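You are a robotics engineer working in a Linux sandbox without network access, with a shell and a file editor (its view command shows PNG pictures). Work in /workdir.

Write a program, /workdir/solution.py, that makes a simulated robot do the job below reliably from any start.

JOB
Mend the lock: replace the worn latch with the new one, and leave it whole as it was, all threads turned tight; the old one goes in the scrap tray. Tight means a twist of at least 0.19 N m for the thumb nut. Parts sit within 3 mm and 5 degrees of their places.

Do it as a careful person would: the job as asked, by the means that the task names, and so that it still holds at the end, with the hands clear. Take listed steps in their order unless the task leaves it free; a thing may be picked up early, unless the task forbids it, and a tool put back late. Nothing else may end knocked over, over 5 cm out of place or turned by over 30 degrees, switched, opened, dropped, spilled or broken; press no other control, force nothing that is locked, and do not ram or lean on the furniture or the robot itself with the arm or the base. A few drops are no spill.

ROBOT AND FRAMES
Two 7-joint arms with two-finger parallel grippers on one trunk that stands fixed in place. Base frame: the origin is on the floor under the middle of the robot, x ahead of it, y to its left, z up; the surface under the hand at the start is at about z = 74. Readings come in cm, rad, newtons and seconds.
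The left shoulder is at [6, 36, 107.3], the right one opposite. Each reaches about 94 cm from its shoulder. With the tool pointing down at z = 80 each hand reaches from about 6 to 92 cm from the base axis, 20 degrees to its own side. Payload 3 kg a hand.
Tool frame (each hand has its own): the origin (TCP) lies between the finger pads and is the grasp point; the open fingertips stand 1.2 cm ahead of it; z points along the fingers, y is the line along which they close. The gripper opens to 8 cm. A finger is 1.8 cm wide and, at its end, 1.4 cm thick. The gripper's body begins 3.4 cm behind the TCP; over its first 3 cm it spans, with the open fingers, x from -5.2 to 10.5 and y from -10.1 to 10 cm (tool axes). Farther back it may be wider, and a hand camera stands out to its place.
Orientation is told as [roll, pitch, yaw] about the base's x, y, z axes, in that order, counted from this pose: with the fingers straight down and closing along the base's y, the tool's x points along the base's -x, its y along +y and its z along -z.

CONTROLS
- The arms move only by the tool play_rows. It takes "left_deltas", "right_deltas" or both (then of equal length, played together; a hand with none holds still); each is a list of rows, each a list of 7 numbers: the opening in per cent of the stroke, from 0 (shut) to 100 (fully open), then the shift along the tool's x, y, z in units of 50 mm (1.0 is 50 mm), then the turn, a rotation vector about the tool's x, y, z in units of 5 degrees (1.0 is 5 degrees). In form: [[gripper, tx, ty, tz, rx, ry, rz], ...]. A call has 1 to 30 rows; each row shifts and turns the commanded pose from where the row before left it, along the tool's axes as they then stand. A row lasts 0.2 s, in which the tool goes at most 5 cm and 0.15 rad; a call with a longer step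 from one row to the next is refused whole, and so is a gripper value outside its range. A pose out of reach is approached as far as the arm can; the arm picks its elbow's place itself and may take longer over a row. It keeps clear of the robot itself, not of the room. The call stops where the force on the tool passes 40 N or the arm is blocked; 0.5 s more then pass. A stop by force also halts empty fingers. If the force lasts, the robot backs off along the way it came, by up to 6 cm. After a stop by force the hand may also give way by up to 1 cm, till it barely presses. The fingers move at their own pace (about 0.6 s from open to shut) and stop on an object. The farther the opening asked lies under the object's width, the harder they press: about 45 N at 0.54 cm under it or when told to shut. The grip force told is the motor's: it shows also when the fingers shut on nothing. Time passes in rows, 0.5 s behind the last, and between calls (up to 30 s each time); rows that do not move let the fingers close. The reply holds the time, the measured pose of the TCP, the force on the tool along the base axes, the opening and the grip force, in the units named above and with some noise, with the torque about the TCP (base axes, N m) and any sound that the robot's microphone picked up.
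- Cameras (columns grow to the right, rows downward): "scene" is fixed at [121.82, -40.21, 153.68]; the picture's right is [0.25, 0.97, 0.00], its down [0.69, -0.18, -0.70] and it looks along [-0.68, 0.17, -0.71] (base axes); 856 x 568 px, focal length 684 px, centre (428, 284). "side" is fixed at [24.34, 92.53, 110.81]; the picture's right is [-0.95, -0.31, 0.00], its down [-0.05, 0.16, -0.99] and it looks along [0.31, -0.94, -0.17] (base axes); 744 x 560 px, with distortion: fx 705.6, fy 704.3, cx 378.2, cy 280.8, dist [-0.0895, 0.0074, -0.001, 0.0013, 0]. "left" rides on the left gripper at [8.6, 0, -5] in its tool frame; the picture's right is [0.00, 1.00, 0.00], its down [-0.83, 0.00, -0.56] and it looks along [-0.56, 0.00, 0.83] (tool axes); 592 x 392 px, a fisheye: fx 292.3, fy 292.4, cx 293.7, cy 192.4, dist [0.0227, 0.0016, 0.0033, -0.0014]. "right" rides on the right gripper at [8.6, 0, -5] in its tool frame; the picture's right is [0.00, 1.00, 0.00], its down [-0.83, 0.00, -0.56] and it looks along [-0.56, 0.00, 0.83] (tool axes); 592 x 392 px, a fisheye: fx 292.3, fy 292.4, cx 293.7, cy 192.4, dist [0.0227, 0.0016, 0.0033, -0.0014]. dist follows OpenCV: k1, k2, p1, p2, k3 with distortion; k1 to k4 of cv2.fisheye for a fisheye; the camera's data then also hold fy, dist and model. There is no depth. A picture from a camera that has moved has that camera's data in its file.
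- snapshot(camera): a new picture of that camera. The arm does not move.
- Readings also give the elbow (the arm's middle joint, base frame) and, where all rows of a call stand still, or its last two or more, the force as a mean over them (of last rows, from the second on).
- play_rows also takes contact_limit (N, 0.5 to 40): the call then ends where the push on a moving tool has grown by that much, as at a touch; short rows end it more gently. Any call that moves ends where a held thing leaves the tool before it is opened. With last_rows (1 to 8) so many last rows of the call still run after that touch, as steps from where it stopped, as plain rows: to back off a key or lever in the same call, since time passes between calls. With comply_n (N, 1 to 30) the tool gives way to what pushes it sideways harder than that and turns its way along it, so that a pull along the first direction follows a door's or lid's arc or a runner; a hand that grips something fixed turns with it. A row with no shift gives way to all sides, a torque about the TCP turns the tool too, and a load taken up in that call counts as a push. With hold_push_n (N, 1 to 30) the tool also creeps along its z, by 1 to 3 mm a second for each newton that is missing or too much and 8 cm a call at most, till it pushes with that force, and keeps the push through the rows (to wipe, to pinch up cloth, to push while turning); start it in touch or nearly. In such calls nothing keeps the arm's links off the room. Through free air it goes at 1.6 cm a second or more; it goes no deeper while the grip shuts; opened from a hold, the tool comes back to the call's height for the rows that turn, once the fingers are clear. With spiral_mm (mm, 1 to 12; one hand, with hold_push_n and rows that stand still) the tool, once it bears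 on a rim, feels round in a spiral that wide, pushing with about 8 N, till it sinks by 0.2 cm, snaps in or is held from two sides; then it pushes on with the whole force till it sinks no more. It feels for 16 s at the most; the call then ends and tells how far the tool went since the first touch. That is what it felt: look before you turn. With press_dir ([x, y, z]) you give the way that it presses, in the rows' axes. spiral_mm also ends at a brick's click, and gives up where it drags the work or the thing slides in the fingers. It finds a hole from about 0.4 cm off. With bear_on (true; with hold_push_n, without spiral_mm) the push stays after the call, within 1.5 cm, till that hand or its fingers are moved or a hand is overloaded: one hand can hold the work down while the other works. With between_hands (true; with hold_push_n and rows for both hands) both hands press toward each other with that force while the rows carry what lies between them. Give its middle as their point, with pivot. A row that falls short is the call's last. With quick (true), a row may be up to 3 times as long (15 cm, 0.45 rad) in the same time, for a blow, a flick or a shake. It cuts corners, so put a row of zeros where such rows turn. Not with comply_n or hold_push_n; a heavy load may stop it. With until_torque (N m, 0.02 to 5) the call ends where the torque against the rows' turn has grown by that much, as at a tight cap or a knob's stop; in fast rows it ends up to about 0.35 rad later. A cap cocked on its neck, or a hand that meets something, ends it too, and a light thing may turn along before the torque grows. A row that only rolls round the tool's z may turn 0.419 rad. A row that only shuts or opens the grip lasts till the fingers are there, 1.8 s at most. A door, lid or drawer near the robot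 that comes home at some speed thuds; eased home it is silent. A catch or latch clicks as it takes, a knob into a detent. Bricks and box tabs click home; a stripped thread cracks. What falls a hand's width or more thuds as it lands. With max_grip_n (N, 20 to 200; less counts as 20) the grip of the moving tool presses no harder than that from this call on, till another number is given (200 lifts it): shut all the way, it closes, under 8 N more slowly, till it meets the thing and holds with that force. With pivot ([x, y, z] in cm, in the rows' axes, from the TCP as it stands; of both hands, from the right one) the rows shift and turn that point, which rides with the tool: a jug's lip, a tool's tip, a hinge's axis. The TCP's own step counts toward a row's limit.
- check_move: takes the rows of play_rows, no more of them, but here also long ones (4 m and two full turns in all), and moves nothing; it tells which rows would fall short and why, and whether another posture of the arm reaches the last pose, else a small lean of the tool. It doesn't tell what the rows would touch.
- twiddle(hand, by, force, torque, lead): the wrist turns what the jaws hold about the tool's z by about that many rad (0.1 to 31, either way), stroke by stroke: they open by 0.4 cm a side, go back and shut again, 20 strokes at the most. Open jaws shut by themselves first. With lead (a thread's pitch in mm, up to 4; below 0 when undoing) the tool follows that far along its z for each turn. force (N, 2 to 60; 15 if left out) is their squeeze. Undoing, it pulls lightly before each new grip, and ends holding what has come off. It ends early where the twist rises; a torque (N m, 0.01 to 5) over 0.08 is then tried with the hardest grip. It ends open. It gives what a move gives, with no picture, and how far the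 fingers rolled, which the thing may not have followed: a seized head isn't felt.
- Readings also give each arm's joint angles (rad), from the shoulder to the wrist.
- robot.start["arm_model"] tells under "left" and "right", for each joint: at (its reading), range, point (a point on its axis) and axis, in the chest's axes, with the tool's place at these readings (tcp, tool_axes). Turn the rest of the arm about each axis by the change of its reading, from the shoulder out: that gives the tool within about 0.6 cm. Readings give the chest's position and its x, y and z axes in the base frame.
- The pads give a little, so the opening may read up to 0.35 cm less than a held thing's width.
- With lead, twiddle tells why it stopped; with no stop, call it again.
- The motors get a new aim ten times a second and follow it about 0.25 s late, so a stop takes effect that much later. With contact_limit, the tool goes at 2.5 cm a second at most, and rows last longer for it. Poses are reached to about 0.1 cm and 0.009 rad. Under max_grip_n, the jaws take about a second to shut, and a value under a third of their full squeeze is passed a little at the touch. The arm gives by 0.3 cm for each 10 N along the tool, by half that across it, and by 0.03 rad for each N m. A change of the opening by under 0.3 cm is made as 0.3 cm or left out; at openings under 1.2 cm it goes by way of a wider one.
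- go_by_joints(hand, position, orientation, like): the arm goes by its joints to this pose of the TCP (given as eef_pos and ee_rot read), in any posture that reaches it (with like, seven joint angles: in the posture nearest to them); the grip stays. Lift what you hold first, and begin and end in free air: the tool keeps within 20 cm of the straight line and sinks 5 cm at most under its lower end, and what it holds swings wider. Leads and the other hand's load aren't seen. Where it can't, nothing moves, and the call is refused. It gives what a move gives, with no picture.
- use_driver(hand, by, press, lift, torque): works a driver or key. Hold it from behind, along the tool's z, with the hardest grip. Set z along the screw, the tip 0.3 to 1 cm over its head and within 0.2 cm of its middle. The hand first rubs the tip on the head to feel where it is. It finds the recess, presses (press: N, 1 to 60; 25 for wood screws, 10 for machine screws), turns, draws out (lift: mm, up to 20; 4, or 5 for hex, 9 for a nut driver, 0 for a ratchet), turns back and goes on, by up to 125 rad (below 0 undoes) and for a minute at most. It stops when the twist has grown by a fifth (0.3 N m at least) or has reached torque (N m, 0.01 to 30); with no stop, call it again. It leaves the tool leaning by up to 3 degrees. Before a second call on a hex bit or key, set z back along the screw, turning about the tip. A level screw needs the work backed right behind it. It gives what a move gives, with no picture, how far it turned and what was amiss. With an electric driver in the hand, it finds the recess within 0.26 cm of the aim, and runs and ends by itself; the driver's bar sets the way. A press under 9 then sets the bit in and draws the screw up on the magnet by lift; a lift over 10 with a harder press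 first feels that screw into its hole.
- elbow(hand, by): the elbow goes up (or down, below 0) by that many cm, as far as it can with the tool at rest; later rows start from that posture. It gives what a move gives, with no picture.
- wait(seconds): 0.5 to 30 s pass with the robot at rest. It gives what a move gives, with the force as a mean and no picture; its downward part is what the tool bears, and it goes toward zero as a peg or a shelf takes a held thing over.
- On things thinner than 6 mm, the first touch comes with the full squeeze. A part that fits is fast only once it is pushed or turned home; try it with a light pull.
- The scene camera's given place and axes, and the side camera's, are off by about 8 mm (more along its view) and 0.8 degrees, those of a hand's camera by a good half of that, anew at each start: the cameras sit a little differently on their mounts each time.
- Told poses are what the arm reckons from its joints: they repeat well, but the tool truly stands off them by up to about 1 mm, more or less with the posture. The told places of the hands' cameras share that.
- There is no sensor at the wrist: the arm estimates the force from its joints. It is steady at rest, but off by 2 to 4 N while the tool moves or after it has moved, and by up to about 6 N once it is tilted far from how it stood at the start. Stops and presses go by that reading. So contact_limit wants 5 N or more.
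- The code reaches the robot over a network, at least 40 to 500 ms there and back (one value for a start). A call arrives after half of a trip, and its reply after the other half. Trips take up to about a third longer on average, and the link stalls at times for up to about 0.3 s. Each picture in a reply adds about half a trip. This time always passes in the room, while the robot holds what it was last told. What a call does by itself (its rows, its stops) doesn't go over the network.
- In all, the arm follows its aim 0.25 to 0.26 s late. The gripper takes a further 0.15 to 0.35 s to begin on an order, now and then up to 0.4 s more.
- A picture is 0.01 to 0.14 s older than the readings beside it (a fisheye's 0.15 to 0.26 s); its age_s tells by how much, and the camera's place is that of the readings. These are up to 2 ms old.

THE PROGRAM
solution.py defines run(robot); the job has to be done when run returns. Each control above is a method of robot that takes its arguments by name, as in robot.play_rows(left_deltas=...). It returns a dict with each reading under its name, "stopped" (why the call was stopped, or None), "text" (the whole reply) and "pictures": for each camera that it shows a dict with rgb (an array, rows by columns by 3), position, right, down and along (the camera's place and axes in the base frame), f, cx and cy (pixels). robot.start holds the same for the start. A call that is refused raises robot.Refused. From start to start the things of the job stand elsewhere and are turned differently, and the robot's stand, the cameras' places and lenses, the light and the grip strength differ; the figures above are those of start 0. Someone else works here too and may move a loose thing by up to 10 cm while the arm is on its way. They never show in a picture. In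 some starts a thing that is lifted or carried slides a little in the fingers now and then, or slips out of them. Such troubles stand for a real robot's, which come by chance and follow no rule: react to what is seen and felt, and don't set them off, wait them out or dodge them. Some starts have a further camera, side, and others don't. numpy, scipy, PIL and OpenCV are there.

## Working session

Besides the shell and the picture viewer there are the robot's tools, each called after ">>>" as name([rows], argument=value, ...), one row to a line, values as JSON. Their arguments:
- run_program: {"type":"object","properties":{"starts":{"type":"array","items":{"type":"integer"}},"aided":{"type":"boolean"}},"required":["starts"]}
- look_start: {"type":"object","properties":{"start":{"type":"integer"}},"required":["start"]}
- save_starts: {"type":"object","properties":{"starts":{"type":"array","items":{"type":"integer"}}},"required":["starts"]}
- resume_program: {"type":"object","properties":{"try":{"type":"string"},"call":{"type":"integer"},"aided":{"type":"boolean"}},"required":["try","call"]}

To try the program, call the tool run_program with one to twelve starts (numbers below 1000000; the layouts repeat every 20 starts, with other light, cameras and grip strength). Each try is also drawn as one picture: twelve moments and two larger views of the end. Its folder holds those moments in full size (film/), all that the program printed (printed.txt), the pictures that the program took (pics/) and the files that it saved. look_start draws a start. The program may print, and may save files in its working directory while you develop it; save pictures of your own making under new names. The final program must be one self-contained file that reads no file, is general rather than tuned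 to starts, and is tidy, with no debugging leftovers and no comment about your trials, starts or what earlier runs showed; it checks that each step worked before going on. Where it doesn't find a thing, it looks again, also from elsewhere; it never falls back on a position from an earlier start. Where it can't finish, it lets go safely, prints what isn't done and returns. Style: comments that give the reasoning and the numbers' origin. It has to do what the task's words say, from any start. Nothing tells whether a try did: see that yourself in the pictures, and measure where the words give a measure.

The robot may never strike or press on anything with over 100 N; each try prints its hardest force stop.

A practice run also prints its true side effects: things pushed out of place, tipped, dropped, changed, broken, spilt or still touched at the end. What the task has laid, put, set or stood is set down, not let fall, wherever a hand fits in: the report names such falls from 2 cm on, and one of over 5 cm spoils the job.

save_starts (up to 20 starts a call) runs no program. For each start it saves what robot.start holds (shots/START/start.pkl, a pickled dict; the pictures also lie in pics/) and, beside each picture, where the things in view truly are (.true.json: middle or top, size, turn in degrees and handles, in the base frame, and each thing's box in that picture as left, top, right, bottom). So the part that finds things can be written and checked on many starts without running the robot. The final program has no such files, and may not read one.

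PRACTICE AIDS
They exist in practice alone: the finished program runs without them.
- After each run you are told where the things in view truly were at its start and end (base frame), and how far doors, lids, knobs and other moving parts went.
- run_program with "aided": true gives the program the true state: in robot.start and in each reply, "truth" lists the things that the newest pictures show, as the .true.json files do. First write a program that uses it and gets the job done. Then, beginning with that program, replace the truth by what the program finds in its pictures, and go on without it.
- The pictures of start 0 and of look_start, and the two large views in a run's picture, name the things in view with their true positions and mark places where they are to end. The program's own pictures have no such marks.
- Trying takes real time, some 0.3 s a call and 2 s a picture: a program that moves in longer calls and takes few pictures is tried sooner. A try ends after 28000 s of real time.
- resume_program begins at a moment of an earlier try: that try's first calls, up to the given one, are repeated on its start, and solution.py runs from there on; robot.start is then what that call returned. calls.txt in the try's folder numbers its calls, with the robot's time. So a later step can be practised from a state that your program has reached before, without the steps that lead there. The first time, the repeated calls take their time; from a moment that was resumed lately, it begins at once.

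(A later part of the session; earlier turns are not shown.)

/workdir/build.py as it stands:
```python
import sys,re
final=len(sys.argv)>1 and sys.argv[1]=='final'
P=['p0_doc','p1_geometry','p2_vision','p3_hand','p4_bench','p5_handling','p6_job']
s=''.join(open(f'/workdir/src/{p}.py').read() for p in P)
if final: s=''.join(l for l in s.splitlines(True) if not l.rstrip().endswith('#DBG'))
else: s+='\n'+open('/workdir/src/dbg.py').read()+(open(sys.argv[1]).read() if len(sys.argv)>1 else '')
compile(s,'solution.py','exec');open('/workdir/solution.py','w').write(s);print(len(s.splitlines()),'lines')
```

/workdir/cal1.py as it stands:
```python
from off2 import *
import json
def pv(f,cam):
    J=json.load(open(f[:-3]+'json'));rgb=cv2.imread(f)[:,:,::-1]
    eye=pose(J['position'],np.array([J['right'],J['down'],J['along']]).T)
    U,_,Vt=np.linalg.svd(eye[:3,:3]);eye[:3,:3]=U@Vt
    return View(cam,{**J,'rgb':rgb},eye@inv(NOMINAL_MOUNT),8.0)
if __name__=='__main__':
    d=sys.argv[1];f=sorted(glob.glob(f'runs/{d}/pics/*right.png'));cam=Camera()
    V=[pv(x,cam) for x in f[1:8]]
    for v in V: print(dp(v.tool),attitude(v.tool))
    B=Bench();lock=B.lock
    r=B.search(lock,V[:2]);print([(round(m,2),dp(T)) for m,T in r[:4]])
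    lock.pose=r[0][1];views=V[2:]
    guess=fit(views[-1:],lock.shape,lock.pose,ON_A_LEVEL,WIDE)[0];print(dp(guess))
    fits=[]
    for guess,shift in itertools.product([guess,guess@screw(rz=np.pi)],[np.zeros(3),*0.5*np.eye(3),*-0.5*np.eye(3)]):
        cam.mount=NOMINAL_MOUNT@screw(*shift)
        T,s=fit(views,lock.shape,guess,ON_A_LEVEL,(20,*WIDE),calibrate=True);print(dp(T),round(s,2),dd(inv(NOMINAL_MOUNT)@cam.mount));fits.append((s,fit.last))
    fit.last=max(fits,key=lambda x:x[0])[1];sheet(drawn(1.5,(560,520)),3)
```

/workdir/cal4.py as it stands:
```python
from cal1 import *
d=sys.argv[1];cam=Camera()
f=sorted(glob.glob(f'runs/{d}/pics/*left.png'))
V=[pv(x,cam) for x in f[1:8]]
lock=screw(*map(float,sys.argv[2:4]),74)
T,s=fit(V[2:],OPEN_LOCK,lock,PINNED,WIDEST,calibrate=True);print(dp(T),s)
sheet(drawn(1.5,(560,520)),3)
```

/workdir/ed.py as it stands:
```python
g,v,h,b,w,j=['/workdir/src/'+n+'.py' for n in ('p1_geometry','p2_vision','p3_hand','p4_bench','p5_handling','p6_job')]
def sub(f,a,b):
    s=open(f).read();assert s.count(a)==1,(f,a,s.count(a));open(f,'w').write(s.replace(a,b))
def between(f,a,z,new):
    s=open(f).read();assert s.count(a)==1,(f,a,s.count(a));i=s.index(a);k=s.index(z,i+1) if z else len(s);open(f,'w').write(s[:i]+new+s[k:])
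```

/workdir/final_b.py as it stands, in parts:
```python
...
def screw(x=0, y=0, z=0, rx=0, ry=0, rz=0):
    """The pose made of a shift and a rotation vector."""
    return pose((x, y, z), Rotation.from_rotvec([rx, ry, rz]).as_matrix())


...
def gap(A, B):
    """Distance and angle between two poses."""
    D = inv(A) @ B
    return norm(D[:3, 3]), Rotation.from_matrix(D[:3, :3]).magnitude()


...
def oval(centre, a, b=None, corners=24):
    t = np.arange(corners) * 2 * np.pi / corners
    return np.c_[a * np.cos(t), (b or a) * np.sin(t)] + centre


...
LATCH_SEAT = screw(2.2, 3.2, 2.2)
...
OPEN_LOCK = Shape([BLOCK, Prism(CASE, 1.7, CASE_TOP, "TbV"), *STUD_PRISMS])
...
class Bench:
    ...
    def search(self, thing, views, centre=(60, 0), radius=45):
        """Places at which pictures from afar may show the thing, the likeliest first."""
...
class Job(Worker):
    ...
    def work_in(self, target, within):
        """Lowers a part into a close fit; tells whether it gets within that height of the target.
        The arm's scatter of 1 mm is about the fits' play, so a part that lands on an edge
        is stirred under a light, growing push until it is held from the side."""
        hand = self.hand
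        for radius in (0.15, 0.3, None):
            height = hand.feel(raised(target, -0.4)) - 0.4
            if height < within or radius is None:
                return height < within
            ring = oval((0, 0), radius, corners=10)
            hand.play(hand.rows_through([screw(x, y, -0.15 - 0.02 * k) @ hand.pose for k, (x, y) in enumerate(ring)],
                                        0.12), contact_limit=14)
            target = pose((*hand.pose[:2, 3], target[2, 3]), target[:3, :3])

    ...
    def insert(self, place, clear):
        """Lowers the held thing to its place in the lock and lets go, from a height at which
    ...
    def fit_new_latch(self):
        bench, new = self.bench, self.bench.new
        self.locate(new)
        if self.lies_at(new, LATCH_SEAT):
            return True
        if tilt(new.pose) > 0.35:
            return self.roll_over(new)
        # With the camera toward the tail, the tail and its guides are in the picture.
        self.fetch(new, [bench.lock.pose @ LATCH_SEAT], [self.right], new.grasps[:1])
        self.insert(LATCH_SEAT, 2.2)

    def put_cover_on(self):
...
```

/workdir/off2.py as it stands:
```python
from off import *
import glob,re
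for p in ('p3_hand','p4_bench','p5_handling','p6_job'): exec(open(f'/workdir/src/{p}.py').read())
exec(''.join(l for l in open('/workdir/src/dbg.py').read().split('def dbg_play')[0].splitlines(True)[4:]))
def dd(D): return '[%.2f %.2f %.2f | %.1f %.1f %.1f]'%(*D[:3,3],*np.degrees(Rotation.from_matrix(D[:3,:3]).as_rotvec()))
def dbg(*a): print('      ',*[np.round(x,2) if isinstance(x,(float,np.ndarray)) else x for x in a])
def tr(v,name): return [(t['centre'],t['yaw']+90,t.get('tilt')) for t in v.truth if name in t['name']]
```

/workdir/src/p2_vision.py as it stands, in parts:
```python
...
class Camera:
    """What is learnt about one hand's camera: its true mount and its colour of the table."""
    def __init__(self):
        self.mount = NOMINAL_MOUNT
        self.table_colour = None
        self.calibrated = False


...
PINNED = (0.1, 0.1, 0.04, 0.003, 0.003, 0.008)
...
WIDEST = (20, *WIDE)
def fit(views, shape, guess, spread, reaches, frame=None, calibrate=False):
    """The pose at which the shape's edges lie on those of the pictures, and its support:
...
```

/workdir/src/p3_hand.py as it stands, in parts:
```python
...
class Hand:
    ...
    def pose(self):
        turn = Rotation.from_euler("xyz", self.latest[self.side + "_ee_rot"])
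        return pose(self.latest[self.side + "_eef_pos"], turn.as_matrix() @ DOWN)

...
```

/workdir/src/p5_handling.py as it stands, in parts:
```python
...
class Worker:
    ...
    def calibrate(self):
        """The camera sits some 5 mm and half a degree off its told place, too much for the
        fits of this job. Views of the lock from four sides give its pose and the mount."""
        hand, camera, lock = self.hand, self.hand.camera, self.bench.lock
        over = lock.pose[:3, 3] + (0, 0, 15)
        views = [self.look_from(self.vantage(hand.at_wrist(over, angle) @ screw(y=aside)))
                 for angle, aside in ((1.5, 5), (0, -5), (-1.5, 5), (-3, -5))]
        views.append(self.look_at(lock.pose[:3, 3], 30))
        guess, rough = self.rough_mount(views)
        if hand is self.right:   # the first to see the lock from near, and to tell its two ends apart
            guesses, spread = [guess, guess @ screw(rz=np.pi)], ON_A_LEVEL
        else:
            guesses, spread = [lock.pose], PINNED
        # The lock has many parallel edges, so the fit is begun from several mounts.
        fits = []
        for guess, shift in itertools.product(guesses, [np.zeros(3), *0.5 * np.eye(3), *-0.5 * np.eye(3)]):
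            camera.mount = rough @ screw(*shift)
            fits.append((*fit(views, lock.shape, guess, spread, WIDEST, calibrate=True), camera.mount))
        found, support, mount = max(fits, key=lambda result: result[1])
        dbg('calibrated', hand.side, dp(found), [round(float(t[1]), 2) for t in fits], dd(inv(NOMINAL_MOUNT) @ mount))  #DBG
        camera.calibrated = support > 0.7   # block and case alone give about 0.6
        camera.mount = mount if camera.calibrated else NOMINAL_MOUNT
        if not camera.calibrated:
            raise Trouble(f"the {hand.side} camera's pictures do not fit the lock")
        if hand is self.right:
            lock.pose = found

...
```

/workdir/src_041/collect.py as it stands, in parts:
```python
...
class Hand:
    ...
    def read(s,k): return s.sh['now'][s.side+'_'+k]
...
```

View /workdir/v/a.png

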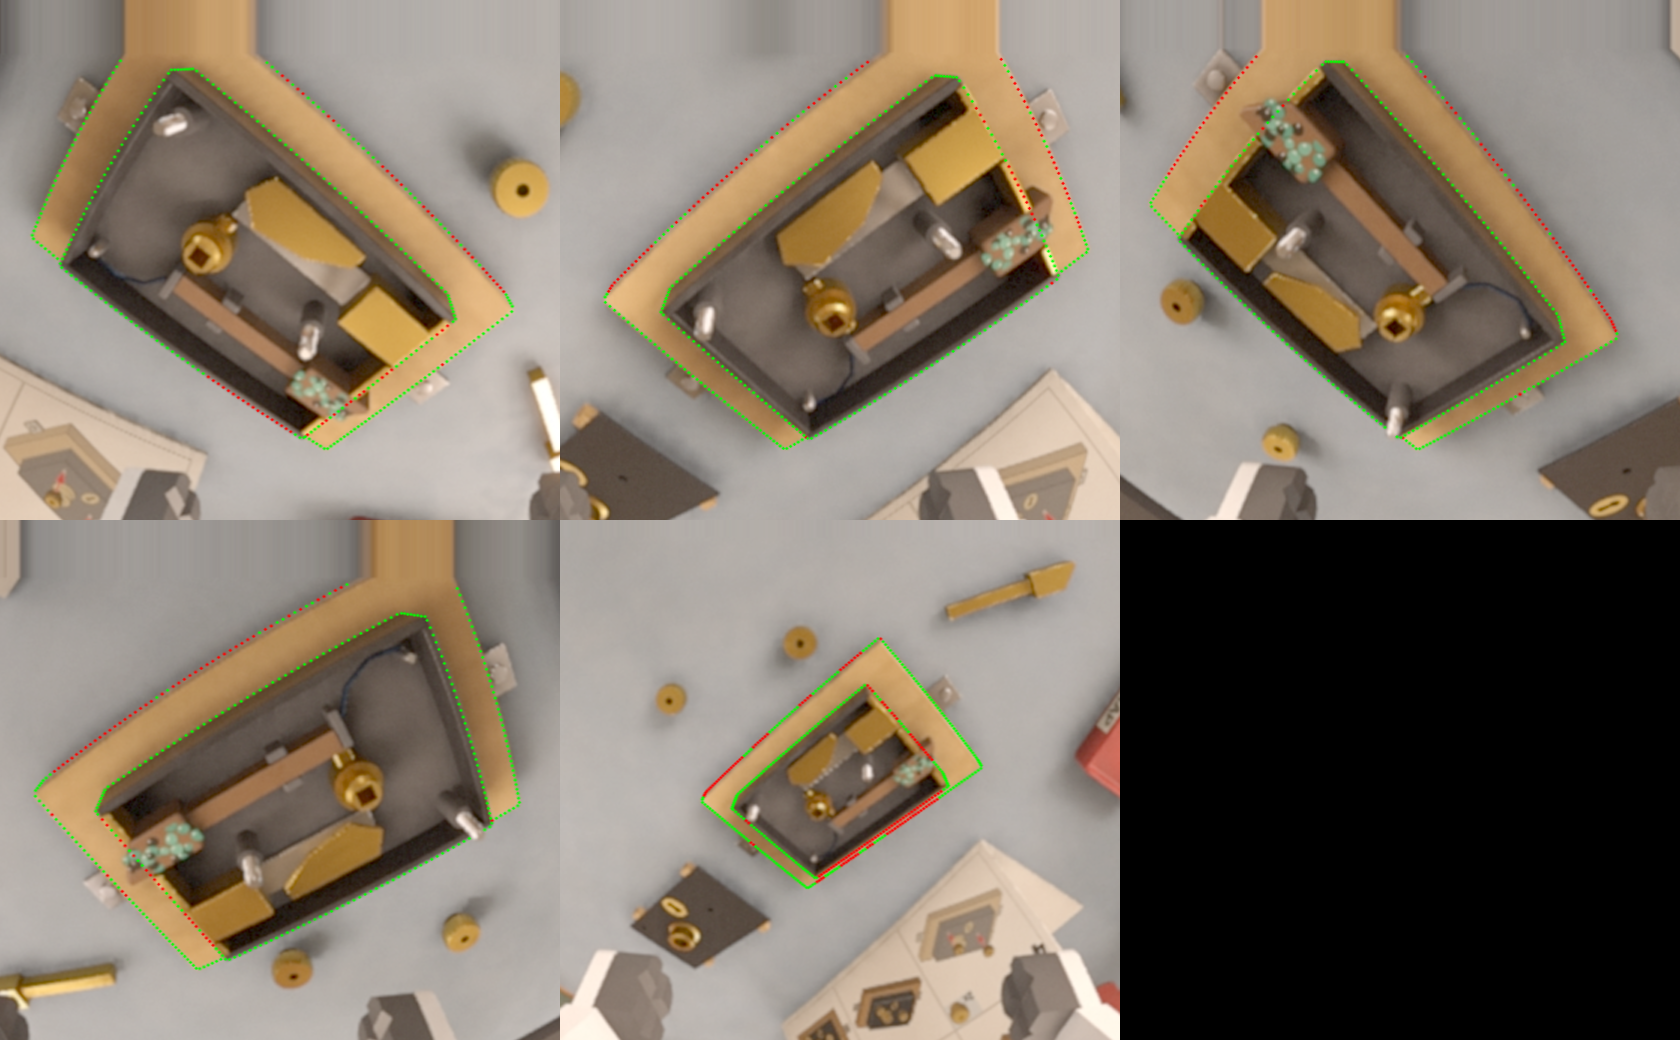

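```bash
cd /workdir && cat > ins.py <<'E'
import glob,re,ast
for f in sorted(glob.glob('runs/0[2-9]*/log.txt')):
    L=open(f).read().split('\n');step=None;seq=[]
    for i,l in enumerate(L):
        if ' STEP ' in l: step=l.split('STEP ')[1]
        if 'work in' in l and step=='fit the new latch':
            h=float(l.split('work in')[1].split()[0])
            p=next(m for m in (re.search(r'\[(-?[\d.]+, -?[\d.]+, -?[\d.]+)\]',x) for x in L[i-1::-1] if '#' in x and 'LOOK' not in x) if m)
            F=re.search(r'F (\[.*?\])',L[i-1])
            seq.append((h,ast.literal_eval(p.group(0)),F.group(1) if F else ''))
    if len(seq)>1:
        print(f[5:-8],' | '.join('%.2f d(%.2f %.2f)'%(h,p[0]-seq[0][1][0],p[1]-seq[0][1][1]) for h,p,F in seq[:7]))
    elif seq: print('.',end='')
E
python3 ins.py | cut -c1-220
```

```text
..022_start50 1.76 d(0.00 0.00) | 1.29 d(0.00 -0.11) | 0.04 d(-0.01 -0.03)
.023_start48 1.64 d(0.00 0.00) | 1.55 d(0.08 -0.10) | 1.55 d(0.10 -0.09) | 0.89 d(0.07 -0.25) | 0.51 d(0.07 -0.34) | 0.51 d(0.07 -0.33) | 1.13 d(0.05 -0.02)
023_start50 1.73 d(0.00 0.00) | 1.19 d(0.16 -0.14) | -0.01 d(0.09 0.04)
.023_start52 1.72 d(0.00 0.00) | 1.22 d(0.11 -0.07) | -0.02 d(0.03 0.10)
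025_start101 0.05 d(0.00 0.00) | 1.70 d(0.00 0.01) | 1.38 d(0.04 -0.04) | 0.15 d(0.03 -0.02)
025_start102 0.88 d(0.00 0.00) | 0.58 d(0.03 0.07) | 0.45 d(0.05 0.06) | 0.42 d(0.03 0.09) | 0.05 d(0.04 0.03)
....030_start130 0.06 d(0.00 0.00) | 1.79 d(-0.12 0.08) | 0.09 d(-0.02 -0.05)
..030_start133 1.24 d(0.00 0.00) | 0.07 d(0.02 -0.06)
.030_start135 1.82 d(0.00 0.00) | 1.22 d(0.01 -0.07) | 0.03 d(-0.04 -0.07)
030_start136 1.15 d(0.00 0.00) | 0.10 d(0.03 0.05) | 1.28 d(0.08 0.13) | 0.05 d(0.03 0.18)
030_start137 1.10 d(0.00 0.00) | 0.24 d(0.06 -0.02)
030_start138 1.20 d(0.00 0.00) | 0.09 d(0.04 0.07)
..030_start141 1.72 d(0.00 0.00) | 1.26 d(0.00 -0.10) | 0.11 d(-0.01 -0.19)
031_start142 1.62 d(0.00 0.00) | 0.55 d(0.04 -0.11) | 0.55 d(0.04 -0.11) | 0.58 d(0.03 -0.05) | 0.30 d(0.04 -0.07) | 1.41 d(0.04 -0.02) | 0.64 d(0.02 -0.10)
031_start143 1.17 d(0.00 0.00) | 0.03 d(0.08 0.06) | 0.12 d(0.05 0.14)
031_start144 1.68 d(0.00 0.00) | 0.99 d(0.08 -0.17) | -0.13 d(0.03 -0.02)
....032_start150 1.23 d(0.00 0.00) | 0.06 d(-0.04 -0.05) | 1.72 d(0.00 0.00) | 1.33 d(0.05 -0.10) | 0.10 d(-0.03 -0.14) | 0.15 d(-0.02 -0.06) | 1.14 d(-0.04 -0.13)
032_start151 0.64 d(0.00 0.00) | -0.07 d(0.02 0.00)
032_start152 1.98 d(0.00 0.00) | 1.13 d(0.03 -0.05) | 1.09 d(0.04 -0.09) | 2.00 d(0.09 -0.01) | 1.20 d(0.02 -0.08) | 0.22 d(0.00 -0.03)
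.032_start160 1.17 d(0.00 0.00) | 0.02 d(0.02 0.01)
.038_start152 1.26 d(0.00 0.00) | 0.07 d(0.02 0.08)
.038_start181 1.57 d(0.00 0.00) | 0.10 d(0.00 -0.01)
.038_start183 1.19 d(0.00 0.00) | 0.11 d(-0.02 0.12)
039_start184 2.10 d(0.00 0.00) | 1.11 d(0.01 -0.03) | 0.25 d(0.02 0.07)
039_start185 1.19 d(0.00 0.00) | -0.02 d(0.07 -0.03)
......040_start189 1.17 d(0.00 0.00) | 0.09 d(-0.01 0.07)
040_start190 1.19 d(0.00 0.00) | 0.04 d(0.08 0.07)
040_start191 1.22 d(0.00 0.00) | -0.01 d(0.00 0.01)
....044_start218 1.21 d(0.00 0.00) | 0.75 d(0.01 -0.07) | 0.73 d(0.04 -0.09) | 0.14 d(-0.02 0.00)
```

```bash
cd /workdir && cat > ins2.py <<'E'
import glob,re,ast,numpy as np
R=[]
for f in sorted(glob.glob('runs/0[3-9]*/log.txt')):
    t=open(f).read()
    m=re.search(r'calibrated right \((\S+) (\S+)',t)
    if not m or 'STEP put the cover on' not in t: continue
    lock=np.array([float(m.group(1)),float(m.group(2))])
    s=t.split('STEP put the cover on')[0].split('\n')
    l=next((x for x in s[::-1] if ' flat (' in x),None)
    if not l: continue
    p=np.array([float(x) for x in re.search(r'flat \((\S+) (\S+)',l).groups()])
    R.append(np.r_[p-lock-(2.2,3.2),p-np.round(lock)-(2.2,3.2)])
R=np.array(R);print(len(R),R.mean(0).round(3),R.std(0).round(3),abs(R).max(0).round(2))
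E
python3 ins2.py
```

```text
46 [ 0.037 -0.033  0.041 -0.034] [0.032 0.05  0.043 0.059] [0.11 0.15 0.12 0.19]
```

```bash
cd /workdir && python3 - <<'E'
from ed import *
sub(j,'''            ring = oval((0, 0), radius, corners=10)
''','''            ring = [*oval((0, 0), radius, corners=10), (0, 0)]
''')
sub(j,'''        self.insert(LATCH_SEAT, 2.2)
''','''        # In its seat the tail is but 0.5 mm from the spring plate, while the head end is free.
        self.insert(screw(y=0.07) @ LATCH_SEAT, 2.2)
''')
sub(w,'''        over = lock.pose[:3, 3] + (0, 0, 15)
''','''        over = lock.pose[:3, 3] + (0, 0, 15 + 3 * (camera.tries % 3))   # a new try looks from elsewhere
        camera.tries += 1
''')
sub(w,'''        camera.calibrated = support > 0.7   # block and case alone give about 0.6
''','''        camera.calibrated = support > 0.67   # block and case alone give 0.6, a right but blurred fit 0.75
''')
sub(v,'''        self.calibrated = False
''','''        self.calibrated, self.tries = False, 0
''')
E
awk '$1>640 && $1<750' runs/044_start1234/log.txt | grep -v -E "^ *[0-9.]+ +#[0-9]+ [rl] " | cut -c1-200
```

```text
 647.8   #303 LOOK 46
 647.8    recognise new latch (46.38 5.90 74.00 y72.1 t0.0) 0.879
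 666.2   #313 LOOK 47
 666.2    grip new latch (71.23 -8.02 78.54 y0.6 t12.4) change [-0.06 -0.00 0.47 | 0.0 12.3 -0.1] support 0.48 0.63 SLID
 666.2    lock_in (69.01 -11.03 74.00 y0.1 t0.1) 0.993
 666.2 TROUBLE the new latch sits askew in the fingers
 672.0   #316 LOOK 48
 672.0    grip new latch (65.12 9.81 74.57 y0.6 t35.2) change [0.11 -0.01 1.36 | 0.2 35.2 -0.1] support 0.67 0.85 SLID
 672.0 TROUBLE in let_go the place for the new latch is taken
 678.6   #319 LOOK 49
 678.6    grip new latch (52.42 19.31 78.73 y-39.4 t53.7) change [-0.05 0.01 1.91 | -0.1 6.5 0.2] support 0.28 0.91 SLID
 694.6   #327 LOOK 50
 698.9   #329 LOOK 51
 698.9    expected new latch (52.70 20.17 77.54 y144.9 t158.3) 0.183
 698.9    searched new latch (53.14 20.62 73.96 y-35.2 t0.5) 0.933
 698.9    flat (53.13 20.61 73.99 y-35.2 t0.0) 0.921
 712.2   #331 LOOK 52
 716.5   #333 LOOK 53
 716.5    expected new latch (53.11 20.59 74.00 y-35.1 t0.0) 0.94
 716.5    flat (53.11 20.59 74.00 y-35.1 t0.0) 0.94
 716.5 plan new latch (53.11 20.59 74.00 y-35.1 t0.0) cost 4.998 right [0.00 -1.40 1.45 | 0.0 0.0 90.0] stop None
 723.5   #336 LOOK 54
 723.5    recognise new latch (53.10 20.59 74.00 y-35.0 t0.0) 0.992
 740.0   #344 LOOK 55
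 740.0    grip new latch (71.10 -7.82 79.35 y-0.3 t1.9) change [-0.04 0.01 -0.02 | 0.0 1.8 0.1] support 0.68 0.68 
 740.0    lock_in (69.01 -11.03 73.97 y0.2 t0.0) 0.955
 748.5    work in 0.195 [0.04, -0.008]
```

```bash
cd /workdir && python3 build.py
```

```text
1842 lines
```

>>> run_program(starts=[220,221,222,223,224,225,226,227,228,229,230,231])

```text
start 220: the program ran to its end; ended at 1037 s after 565 calls; force stops 0; side effects: none; picture: runs/045_start220/film.png
truly, at the start (base frame, cm): new latch middle [52.2, -5.3, 74.8], turned 44.0 degrees; lock cover middle [64.0, -21.0, 79.0], turned -90.0 degrees; thumb nut middle [63.6, -17.6, 79.2], turned -90.0 degrees; thumb nut middle [60.2, -27.0, 79.2], turned -90.0 degrees; worn latch middle [66.2, -17.8, 77.0], turned -90.0 degrees; lock scrap top [86.0, -8.7, 74.4], turned -100.0 degrees; cover rest middle [67.0, -45.5, 74.6], turned -90.0 degrees; scrap tray middle [86.0, -8.7, 75.5], turned -100.0 degrees
truly, at the end (base frame, cm): new latch middle [66.2, -17.8, 77.0], turned -90.0 degrees; lock cover middle [64.1, -21.0, 79.0], turned -90.0 degrees; thumb nut middle [63.6, -17.6, 79.2], turned 136.0 degrees; thumb nut middle [60.2, -27.0, 79.2], turned 33.0 degrees; worn latch middle [86.3, -7.7, 75.2], turned -124.0 degrees; lock scrap top [86.0, -8.7, 74.4], turned -100.0 degrees; cover rest middle [67.0, -45.5, 74.6], turned -90.0 degrees
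truly, parts that move: red mailer tuck flap turns from 90 (shut) to 0 (open) degrees: -0 at the start, -0 to -0 on the way, -0 at the end
Trouble: the new latch gave the fingers no hold.
Trouble: the thumb nut slipped out of the fingers.
The lock is mended.

start 221: the program ran to its end; ended at 1019 s after 564 calls; force stops 0; side effects: none; picture: runs/045_start221/film.png
truly, at the start (base frame, cm): new latch middle [45.8, 6.9, 74.8], turned 163.0 degrees; lock cover middle [59.0, -11.0, 79.0], turned -90.0 degrees; thumb nut middle [58.6, -7.6, 79.2], turned -90.0 degrees; thumb nut middle [55.2, -17.0, 79.2], turned -90.0 degrees; worn latch middle [61.2, -7.8, 77.0], turned -90.0 degrees; lock scrap top [70.8, 11.3, 74.4], turned -102.0 degrees; scrap tray middle [70.8, 11.3, 75.5], turned -102.0 degrees; cover rest middle [62.0, -35.5, 74.6], turned -90.0 degrees; leaflet middle [90.9, -25.2, 87.3], turned -106.0 degrees
truly, at the end (base frame, cm): new latch middle [61.2, -7.9, 77.0], turned -90.0 degrees; lock cover middle [59.0, -11.0, 79.0], turned -90.0 degrees; thumb nut middle [58.6, -7.6, 79.2], turned 90.0 degrees; thumb nut middle [55.2, -17.0, 79.2], turned 33.0 degrees; worn latch middle [70.7, 11.2, 75.2], turned -88.0 degrees; lock scrap top [70.8, 11.3, 74.4], turned -102.0 degrees; oat flaker middle [56.0, -87.3, 101.8], turned 0.0 degrees; cover rest middle [62.0, -35.5, 74.6], turned -90.0 degrees
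Trouble: the thumb nut is no longer where it was.
The lock is mended.

start 222: the program ran to its end; ended at 967 s after 542 calls; force stops 0; side effects: none; picture: runs/045_start222/film.png
truly, at the start (base frame, cm): new latch middle [45.7, 7.1, 74.8], turned -6.0 degrees; lock cover middle [59.0, -11.0, 79.0], turned -90.0 degrees; thumb nut middle [58.6, -7.6, 79.2], turned -90.0 degrees; thumb nut middle [55.2, -17.0, 79.2], turned -90.0 degrees; worn latch middle [61.2, -7.8, 77.0], turned -90.0 degrees; lock scrap top [72.6, 15.9, 74.4], turned -78.0 degrees; cover rest middle [62.0, -35.5, 74.6], turned -90.0 degrees; scrap tray middle [72.6, 15.9, 75.5], turned -78.0 degrees
truly, at the end (base frame, cm): new latch middle [61.2, -7.8, 77.0], turned -90.0 degrees; lock cover middle [59.1, -11.0, 79.0], turned -90.0 degrees; thumb nut middle [58.6, -7.6, 79.2], turned 41.0 degrees; thumb nut middle [55.2, -17.0, 79.2], turned 33.0 degrees; worn latch middle [72.5, 15.6, 75.2], turned -78.0 degrees; lock scrap top [72.6, 15.9, 74.4], turned -78.0 degrees; oat flaker middle [56.0, -87.3, 101.8], turned 0.0 degrees; cover rest middle [62.0, -35.5, 74.6], turned -90.0 degrees
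The lock is mended.

start 223: the program ran to its end; ended at 988 s after 552 calls; force stops 0; side effects: none; picture: runs/045_start223/film.png
truly, at the start (base frame, cm): new latch middle [56.9, 18.5, 74.8], turned 91.0 degrees; lock cover middle [64.0, -6.0, 79.0], turned -90.0 degrees; thumb nut middle [63.6, -2.6, 79.2], turned -90.0 degrees; thumb nut middle [60.2, -12.0, 79.2], turned -90.0 degrees; worn latch middle [66.2, -2.8, 77.0], turned -90.0 degrees; lock scrap top [86.4, 13.3, 74.4], turned -88.0 degrees; cover rest middle [67.0, -30.5, 74.6], turned -90.0 degrees; leaflet middle [93.5, -25.7, 87.3], turned -84.0 degrees; scrap tray middle [86.4, 13.3, 75.5], turned -88.0 degrees
truly, at the end (base frame, cm): new latch middle [66.2, -2.8, 77.0], turned -90.0 degrees; lock cover middle [64.1, -6.0, 79.0], turned -90.0 degrees; thumb nut middle [63.6, -2.6, 79.2], turned 39.0 degrees; thumb nut middle [60.2, -12.0, 79.2], turned 37.0 degrees; worn latch middle [85.6, 14.0, 75.2], turned 90.0 degrees; lock scrap top [86.5, 13.3, 74.4], turned -88.0 degrees; oat flaker middle [61.0, -82.3, 101.8], turned 0.0 degrees
truly, parts that move: red mailer tuck flap turns from 90 (shut) to 0 (open) degrees: -0 at the start, -0 to -0 on the way, -0 at the end
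The lock is mended.

start 224: the program ran to its end; ended at 1051 s after 543 calls; force stops 0; side effects: none; picture: runs/045_start224/film.png
truly, at the start (base frame, cm): new latch middle [42.8, 9.9, 74.8], turned 157.0 degrees; lock cover middle [59.0, -11.0, 79.0], turned -90.0 degrees; thumb nut middle [58.6, -7.6, 79.2], turned -90.0 degrees; thumb nut middle [55.2, -17.0, 79.2], turned -90.0 degrees; worn latch middle [61.2, -7.8, 77.0], turned -90.0 degrees; lock scrap top [70.0, 12.3, 74.4], turned -65.0 degrees; scrap tray middle [70.0, 12.3, 75.5], turned -65.0 degrees; cover rest middle [62.0, -35.5, 74.6], turned -90.0 degrees
truly, at the end (base frame, cm): new latch middle [61.2, -7.9, 77.0], turned -90.0 degrees; lock cover middle [59.0, -11.0, 79.0], turned -90.0 degrees; thumb nut middle [58.6, -7.6, 79.2], turned 39.0 degrees; thumb nut middle [55.2, -17.0, 79.2], turned 34.0 degrees; worn latch middle [70.0, 12.3, 75.2], turned -79.0 degrees; lock scrap top [70.0, 12.3, 74.4], turned -65.0 degrees; oat flaker middle [56.0, -87.3, 101.8], turned 0.0 degrees; cover rest middle [62.0, -35.5, 74.6], turned -90.0 degrees
The lock is mended.

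start 225: the program ran to its end; ended at 1092 s after 525 calls; force stops 0; side effects: none; picture: runs/045_start225/film.png
truly, at the start (base frame, cm): new latch middle [45.6, -11.2, 74.8], turned -109.0 degrees; lock cover middle [64.0, -16.0, 79.0], turned -90.0 degrees; thumb nut middle [63.6, -12.6, 79.2], turned -90.0 degrees; thumb nut middle [60.2, -22.0, 79.2], turned -90.0 degrees; worn latch middle [66.2, -12.8, 77.0], turned -90.0 degrees; lock scrap top [73.0, 3.9, 74.4], turned -8.0 degrees; scrap tray middle [73.0, 3.9, 75.5], turned -8.0 degrees; cover rest middle [67.0, -40.5, 74.6], turned -90.0 degrees
truly, at the end (base frame, cm): new latch middle [66.2, -12.7, 77.0], turned -90.0 degrees; lock cover middle [64.0, -16.1, 79.0], turned -90.0 degrees; thumb nut middle [63.6, -12.6, 79.2], turned 41.0 degrees; thumb nut middle [60.2, -22.0, 79.2], turned 41.0 degrees; worn latch middle [72.1, 3.3, 75.2], turned 172.0 degrees; lock scrap top [73.0, 3.9, 74.4], turned -8.0 degrees; cover rest middle [67.0, -40.5, 74.6], turned -90.0 degrees
The lock is mended.

start 226: the program ran to its end; ended at 940 s after 531 calls; force stops 0; side effects: none; picture: runs/045_start226/film.png
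truly, at the start (base frame, cm): new latch middle [47.8, -4.6, 74.8], turned -69.0 degrees; lock cover middle [64.0, -11.0, 79.0], turned -90.0 degrees; thumb nut middle [63.6, -7.6, 79.2], turned -90.0 degrees; thumb nut middle [60.2, -17.0, 79.2], turned -90.0 degrees; worn latch middle [66.2, -7.8, 77.0], turned -90.0 degrees; lock scrap top [65.2, 17.0, 74.4], turned 0.0 degrees; scrap tray middle [65.2, 17.0, 75.5], turned 0.0 degrees; cover rest middle [67.0, -35.5, 74.6], turned -90.0 degrees
truly, at the end (base frame, cm): new latch middle [66.2, -7.8, 77.0], turned -90.0 degrees; lock cover middle [64.0, -11.0, 79.0], turned -90.0 degrees; thumb nut middle [63.6, -7.6, 79.2], turned 38.0 degrees; thumb nut middle [60.2, -17.0, 79.2], turned 29.0 degrees; worn latch middle [65.4, 16.9, 75.2], turned 1.0 degrees; lock scrap top [65.2, 17.0, 74.4], turned 0.0 degrees; oat flaker middle [61.0, -87.3, 101.8], turned 0.0 degrees; cover rest middle [67.0, -35.5, 74.6], turned -90.0 degrees
The lock is mended.

start 227: the program ran to its end; ended at 930 s after 547 calls; force stops 0; side effects: none; picture: runs/045_start227/film.png
truly, at the start (base frame, cm): new latch middle [47.1, -1.2, 74.8], turned -21.0 degrees; lock cover middle [64.0, -16.0, 79.0], turned -90.0 degrees; thumb nut middle [63.6, -12.6, 79.2], turned -90.0 degrees; thumb nut middle [60.2, -22.0, 79.2], turned -90.0 degrees; worn latch middle [66.2, -12.8, 77.0], turned -90.0 degrees; lock scrap top [67.1, 9.5, 74.4], turned -107.0 degrees; cover rest middle [67.0, -40.5, 74.6], turned -90.0 degrees; scrap tray middle [67.1, 9.5, 75.5], turned -107.0 degrees
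truly, at the end (base frame, cm): new latch middle [66.2, -12.7, 77.0], turned -90.0 degrees; lock cover middle [64.0, -16.1, 79.0], turned -90.0 degrees; thumb nut middle [63.6, -12.6, 79.2], turned 42.0 degrees; thumb nut middle [60.2, -22.0, 79.2], turned 84.0 degrees; worn latch middle [66.7, 9.7, 75.2], turned -107.0 degrees; lock scrap top [67.1, 9.5, 74.4], turned -107.0 degrees; cover rest middle [67.0, -40.5, 74.6], turned -90.0 degrees
Trouble: the thumb nut slipped out of the fingers.
The lock is mended.

start 228: the program ran to its end; ended at 1097 s after 613 calls; force stops 0; side effects: none; picture: runs/045_start228/film.png
truly, at the start (base frame, cm): new latch middle [48.1, 10.8, 74.8], turned 102.0 degrees; lock cover middle [59.0, -11.0, 79.0], turned -90.0 degrees; thumb nut middle [58.6, -7.6, 79.2], turned -90.0 degrees; thumb nut middle [55.2, -17.0, 79.2], turned -90.0 degrees; worn latch middle [61.2, -7.8, 77.0], turned -90.0 degrees; lock scrap top [61.0, 16.3, 74.4], turned -81.0 degrees; scrap tray middle [61.0, 16.3, 75.5], turned -81.0 degrees; cover rest middle [62.0, -35.5, 74.6], turned -90.0 degrees; leaflet middle [91.0, -25.7, 87.3], turned -87.0 degrees
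truly, at the end (base frame, cm): new latch middle [61.2, -7.7, 77.0], turned -90.0 degrees; lock cover middle [59.0, -11.0, 79.0], turned -90.0 degrees; thumb nut middle [58.6, -7.6, 79.2], turned 22.0 degrees; thumb nut middle [55.2, -17.0, 79.2], turned 31.0 degrees; worn latch middle [61.0, 15.5, 75.2], turned -67.0 degrees; lock scrap top [61.0, 16.3, 74.4], turned -81.0 degrees; oat flaker middle [56.0, -87.3, 101.8], turned 0.0 degrees; cover rest middle [62.0, -35.5, 74.6], turned -90.0 degrees
Trouble: the new latch slipped out of the fingers.
Trouble: the thumb nut slipped out of the fingers.
The lock is mended.

start 229: the program ran to its end; ended at 943 s after 558 calls; force stops 0; side effects: none; picture: runs/045_start229/film.png
truly, at the start (base frame, cm): new latch middle [52.4, -0.3, 74.8], turned 76.0 degrees; lock cover middle [64.0, -16.0, 79.0], turned -90.0 degrees; thumb nut middle [63.6, -12.6, 79.2], turned -90.0 degrees; thumb nut middle [60.2, -22.0, 79.2], turned -90.0 degrees; worn latch middle [66.2, -12.8, 77.0], turned -90.0 degrees; lock scrap top [67.5, 10.8, 74.4], turned 98.0 degrees; scrap tray middle [67.5, 10.8, 75.5], turned 98.0 degrees; cover rest middle [67.0, -40.5, 74.6], turned -90.0 degrees
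truly, at the end (base frame, cm): new latch middle [66.2, -12.8, 77.0], turned -90.0 degrees; lock cover middle [64.0, -16.0, 79.0], turned -90.0 degrees; thumb nut middle [63.6, -12.6, 79.2], turned 41.0 degrees; thumb nut middle [60.2, -22.0, 79.2], turned 40.0 degrees; worn latch middle [66.9, 9.8, 75.2], turned -82.0 degrees; lock scrap top [67.5, 10.8, 74.4], turned 98.0 degrees; cover rest middle [67.0, -40.5, 74.6], turned -90.0 degrees
The lock is mended.

start 230: the program ran to its end; ended at 985 s after 581 calls; force stops 0; side effects: none; picture: runs/045_start230/film.png
truly, at the start (base frame, cm): new latch middle [52.1, 22.6, 74.8], turned 23.0 degrees; lock cover middle [59.0, -6.0, 79.0], turned -90.0 degrees; thumb nut middle [58.6, -2.6, 79.2], turned -90.0 degrees; thumb nut middle [55.2, -12.0, 79.2], turned -90.0 degrees; worn latch middle [61.2, -2.8, 77.0], turned -90.0 degrees; lock scrap top [72.7, 19.4, 74.4], turned -113.0 degrees; scrap tray middle [72.7, 19.4, 75.5], turned -113.0 degrees; cover rest middle [62.0, -30.5, 74.6], turned -90.0 degrees; leaflet middle [87.2, -13.7, 87.3], turned -97.0 degrees
truly, at the end (base frame, cm): new latch middle [61.2, -2.8, 77.0], turned -91.0 degrees; lock cover middle [59.1, -6.0, 79.0], turned -90.0 degrees; thumb nut middle [58.6, -2.6, 79.2], turned 79.0 degrees; thumb nut middle [55.2, -12.0, 79.2], turned 32.0 degrees; worn latch middle [72.6, 19.6, 75.2], turned -99.0 degrees; lock scrap top [72.7, 19.4, 74.4], turned -113.0 degrees; oat flaker middle [56.0, -82.3, 101.8], turned 0.0 degrees; cover rest middle [62.0, -30.5, 74.6], turned -90.0 degrees
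Trouble: the cover slipped out of the fingers.
Trouble: the thumb nut slipped out of the fingers.
The lock is mended.

start 231: the program ran to its end; ended at 1049 s after 572 calls; force stops 0; side effects: none; picture: runs/045_start231/film.png
truly, at the start (base frame, cm): new latch middle [54.7, 17.0, 74.8], turned 31.0 degrees; lock cover middle [64.0, -6.0, 79.0], turned -90.0 degrees; thumb nut middle [63.6, -2.6, 79.2], turned -90.0 degrees; thumb nut middle [60.2, -12.0, 79.2], turned -90.0 degrees; worn latch middle [66.2, -2.8, 77.0], turned -90.0 degrees; lock scrap top [77.8, 15.3, 74.4], turned -101.0 degrees; cover rest middle [67.0, -30.5, 74.6], turned -90.0 degrees; scrap tray middle [77.8, 15.3, 75.5], turned -101.0 degrees
truly, at the end (base frame, cm): new latch middle [66.2, -2.9, 77.0], turned -90.0 degrees; lock cover middle [64.1, -6.1, 79.0], turned -90.0 degrees; thumb nut middle [63.6, -2.6, 79.2], turned 35.0 degrees; thumb nut middle [60.2, -12.0, 79.2], turned 112.0 degrees; worn latch middle [78.0, 15.4, 75.2], turned -101.0 degrees; lock scrap top [77.8, 15.3, 74.4], turned -101.0 degrees; oat flaker middle [61.0, -82.3, 101.8], turned 0.0 degrees
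Trouble: the thumb nut slipped out of the fingers.
Trouble: the new latch is no longer where it was.
The lock is mended.
```

```bash
cd /workdir; python3 ins.py | tail -c 900; echo; for s in 220 221 222 223 224 225 226 227 228 229 230 231; do echo "== $s $(grep -h 'work in' runs/045_start$s/log.txt | awk '{printf "%.2f ", $4}') | nut h $(grep -h 'nut height' runs/045_start$s/log.txt | awk '{printf "%.2f ", $4}') | cal $(grep -h 'calibrated' runs/045_start$s/log.txt | sed -E 's/.*\) \[([0-9.]+),.*/\1/' | tr '\n' ' ')"; done
```

```text
.02 d(0.02 0.01)
.038_start152 1.26 d(0.00 0.00) | 0.07 d(0.02 0.08)
.038_start181 1.57 d(0.00 0.00) | 0.10 d(0.00 -0.01)
.038_start183 1.19 d(0.00 0.00) | 0.11 d(-0.02 0.12)
039_start184 2.10 d(0.00 0.00) | 1.11 d(0.01 -0.03) | 0.25 d(0.02 0.07)
039_start185 1.19 d(0.00 0.00) | -0.02 d(0.07 -0.03)
......040_start189 1.17 d(0.00 0.00) | 0.09 d(-0.01 0.07)
040_start190 1.19 d(0.00 0.00) | 0.04 d(0.08 0.07)
040_start191 1.22 d(0.00 0.00) | -0.01 d(0.00 0.01)
....044_start218 1.21 d(0.00 0.00) | 0.75 d(0.01 -0.07) | 0.73 d(0.04 -0.09) | 0.14 d(-0.02 0.00)
.045_start221 1.80 d(0.00 0.00) | 1.20 d(-0.09 -0.08) | 0.02 d(-0.10 -0.11)
..045_start224 1.23 d(0.00 0.00) | 0.03 d(-0.03 -0.04)
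..045_start227 0.38 d(0.00 0.00) | 0.09 d(0.01 0.01)
.045_start229 1.75 d(0.00 0.00) | 0.06 d(0.01 -0.03)
045_start230 1.17 d(0.00 0.00) | 0.03 d(0.01 0.01)
045_start231 1.82 d(0.00 0.00) | 0.04 d(-0.12 -0.05)

== 220 0.01 0.00 0.64 0.56  | nut h -0.04 -0.05  | cal 0.92 
== 221 1.80 1.20 0.02 -0.01 0.63 0.57  | nut h -0.01 -0.03  | cal 0.91 0.83 
== 222 0.05 -0.01 0.64 1.30 0.59  | nut h 0.00 -0.02  | cal 0.91 0.83 
== 223 0.01 0.01 0.64 0.59  | nut h 0.02 -0.04  | cal 0.91 0.85 
== 224 1.23 0.03 0.03 0.64 0.65  | nut h -0.02 -0.02  | cal 0.91 0.73 
== 225 0.13 0.01 0.55 1.32 0.60  | nut h -0.04 -0.03  | cal 0.9 
== 226 0.03 0.04 0.64 0.59  | nut h -0.00 -0.03  | cal 0.93 0.91 
== 227 0.38 0.09 0.03 0.57 0.63  | nut h -0.06 -0.03  | cal 0.88 
== 228 0.16 0.01 0.61 1.25 0.56  | nut h -0.05 -0.04  | cal 0.91 
== 229 1.75 0.06 0.04 0.59 1.26 0.58  | nut h -0.06 -0.07  | cal 0.92 
== 230 1.17 0.03 0.06 0.61 0.56  | nut h -0.02 -0.09  | cal 0.91 0.89 
== 231 1.82 0.04 0.28 0.64 0.59  | nut h -0.02 -0.03  | cal 0.93 0.84 
```

```bash
cd /workdir && for s in 220 221 222 223 224 225 226 227 228 229 230 231; do echo "== $s"; grep -h ' tighten ' runs/045_start$s/log.txt | awk '$5>0{printf "%.2f(%.2f) ", $3,$4} END{print ""}'; done
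```

```text
== 220
6.07(0.41) 6.10(0.24) 6.15(0.28) 6.07(0.45) 6.13(0.39) 6.14(0.03) 
== 221
6.05(0.29) 6.08(0.19) 6.11(0.21) 6.08(0.52) 6.18(0.60) 6.19(0.05) 
== 222
6.09(0.56) 6.09(0.04) 6.10(0.04) 6.07(0.43) 6.16(0.59) 6.17(0.04) 
== 223
6.10(0.63) 6.12(0.10) 6.13(0.09) 6.07(0.45) 6.08(0.03) 6.08(0.03) 
== 224
6.06(0.40) 6.09(0.14) 6.10(0.07) 6.07(0.45) 6.08(0.03) 6.08(0.03) 
== 225
6.07(0.39) 6.07(0.02) 6.07(0.00) 6.04(0.28) 6.08(0.22) 6.13(0.32) 
== 226
6.09(0.58) 6.10(0.04) 6.11(0.05) 6.08(0.49) 6.12(0.25) 6.13(0.08) 
== 227
6.07(0.43) 6.08(0.03) 6.08(0.01) 6.08(0.52) 6.10(0.11) 6.12(0.10) 
== 228
6.14(0.86) 6.19(0.32) 6.25(0.36) 6.08(0.48) 6.09(0.11) 6.11(0.07) 
== 229
6.06(0.36) 6.07(0.05) 6.07(0.01) 5.48(4.11) 6.07(0.43) 6.07(0.02) 6.08(0.05) 
== 230
6.06(0.37) 6.06(0.02) 6.07(0.03) 6.03(0.18) 6.08(0.28) 6.09(0.12) 
== 231
0.92(0.70) 6.11(0.70) 6.14(0.16) 6.17(0.17) 6.09(0.53) 6.13(0.28) 6.18(0.34) 
```

```bash
cd /workdir && grep -h calibrated runs/045_start224/log.txt | cut -c1-220; python3 cal4.py 045_start224 59 -11
```

```text
  45.6 calibrated right (58.99 -11.04 74.00 y0.1 t0.1) [0.91, 0.91, 0.91, 0.91, 0.91, 0.91, 0.91, 0.63, 0.63, 0.63, 0.63, 0.63, 0.63, 0.63] [-0.12 0.02 -0.97 | -0.3 0.1 -0.1]
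 504.2 calibrated left (59.02 -11.02 73.99 y0.2 t0.1) [0.73, 0.73, 0.73, 0.73, 0.73, 0.73, 0.73] [-0.19 -0.03 0.08 | 0.1 -0.1 0.2]
(58.98 -10.96 74.00 y0.1 t0.1) 0.7108366086468276
```

View /workdir/v/a.png

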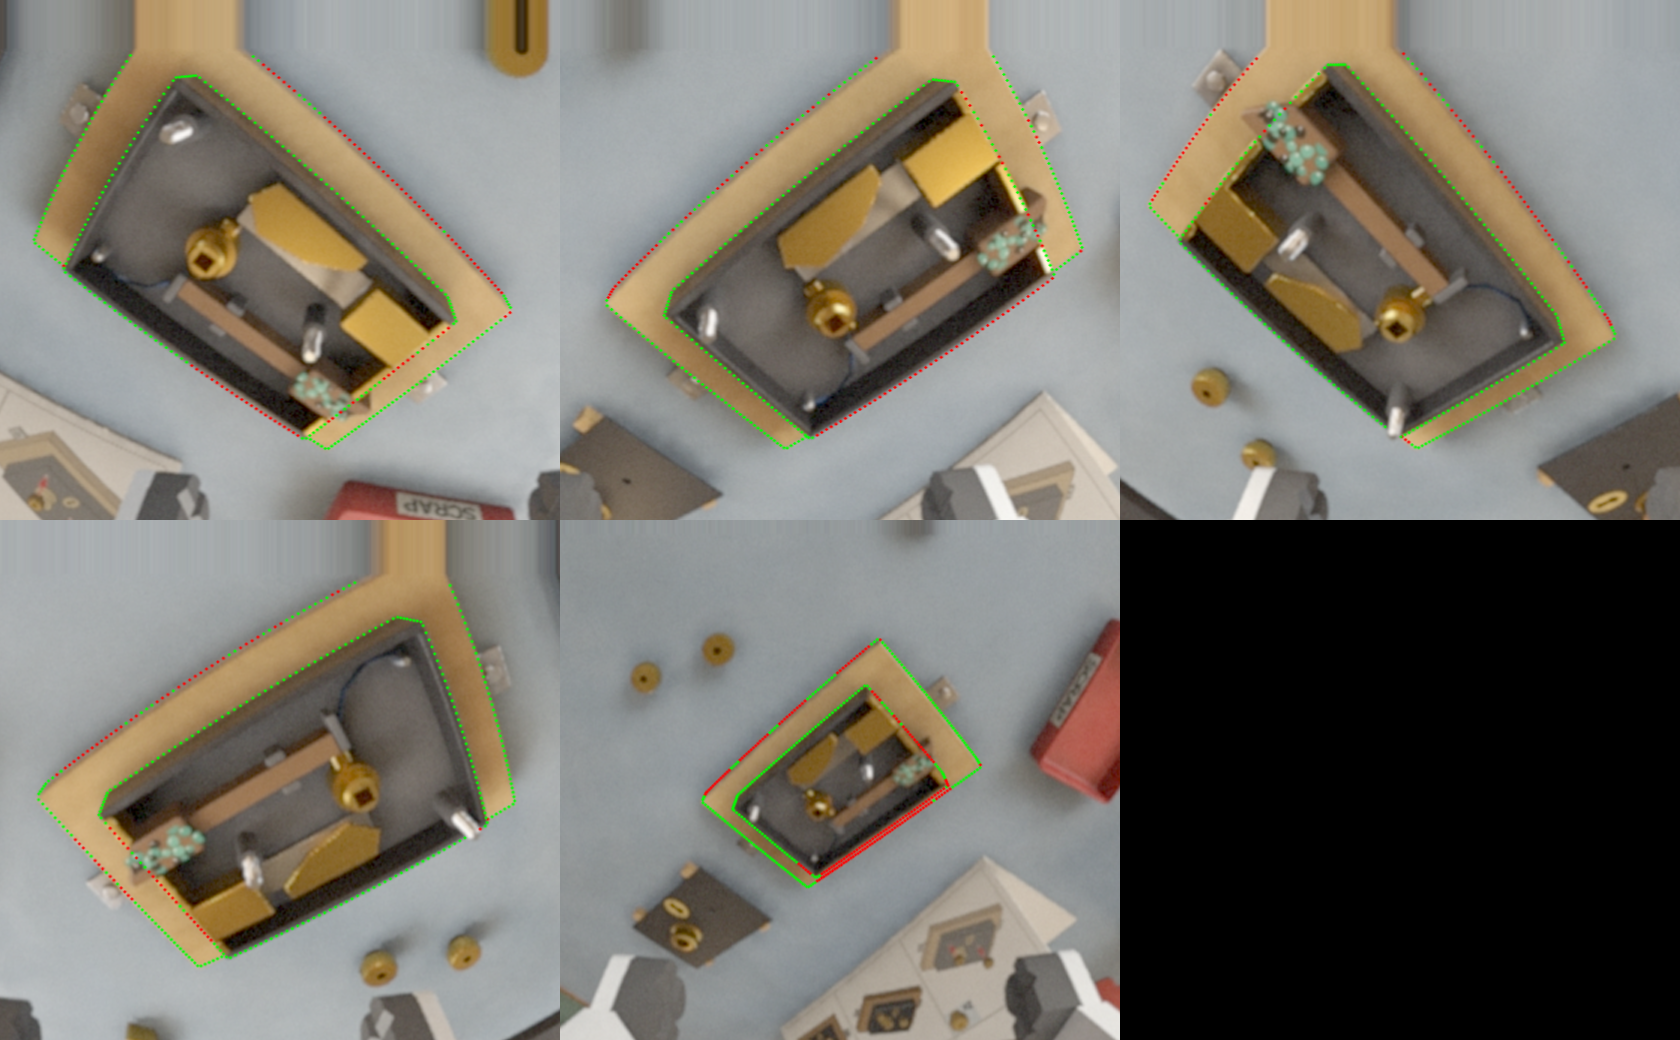

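```bash
cd /workdir && cat > cal5.py <<'E'
from cal1 import *
import re
R=np.random.default_rng(0)
for d in sys.argv[1:]:
    cam=Camera();f=sorted(glob.glob(f'runs/{d}/pics/*left.png'))
    m=re.search(r'calibrated right \((\S+) (\S+)',open(f'runs/{d}/log.txt').read())
    V=[pv(x,cam) for x in f[1:8]];lock=screw(*map(float,m.groups()),74)
    T,s0=fit(V[2:],OPEN_LOCK,lock,PINNED,WIDEST,calibrate=True);M=cam.mount;out=[]
    for k in range(14):
        cam.mount=M@screw(*R.normal(0,1.3,3),*R.normal(0,.02,3))
        T,s=fit(V[2:],OPEN_LOCK,lock,PINNED,WIDEST,calibrate=True)
        e=gap(M,cam.mount)[0]
        if e>.25: out.append('%.2f(%.1f)'%(s,e))
    print(d,round(s0,2),' '.join(sorted(out,reverse=True)),flush=True)
E
python3 cal5.py 045_start224 044_start217 045_start226 045_start221 044_start218 045_start230
```

```text
045_start224 0.71 0.46(1.7) 0.39(1.8) 0.31(3.2) 0.31(3.1) 0.28(2.6) 0.24(2.0) 0.23(2.8) 0.19(3.9)
044_start217 0.76 0.53(1.9) 0.49(1.9) 0.46(2.1) 0.42(1.7) 0.33(1.7) 0.29(2.9) 0.26(2.4) 0.25(2.0) 0.23(4.3)
045_start226 0.91 0.69(0.6) 0.52(1.9) 0.50(1.8) 0.41(1.3) 0.29(4.4) 0.28(2.6) 0.24(4.0) 0.22(3.1) 0.21(3.2)
045_start221 0.85 0.54(3.1) 0.51(1.8) 0.50(1.7) 0.49(1.8) 0.43(3.8) 0.40(4.0) 0.38(2.3) 0.31(2.4) 0.31(1.1) 0.26(3.6) 0.21(2.5)
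044_start218 0.88 0.50(4.1) 0.50(2.2) 0.45(1.6) 0.42(3.7) 0.42(1.5) 0.40(3.0) 0.35(3.3) 0.34(1.9) 0.29(3.5) 0.25(2.7)
045_start230 0.88 0.50(2.0) 0.50(1.9) 0.49(1.9) 0.48(1.9) 0.45(2.5) 0.40(3.0) 0.39(1.0) 0.24(2.5)
```

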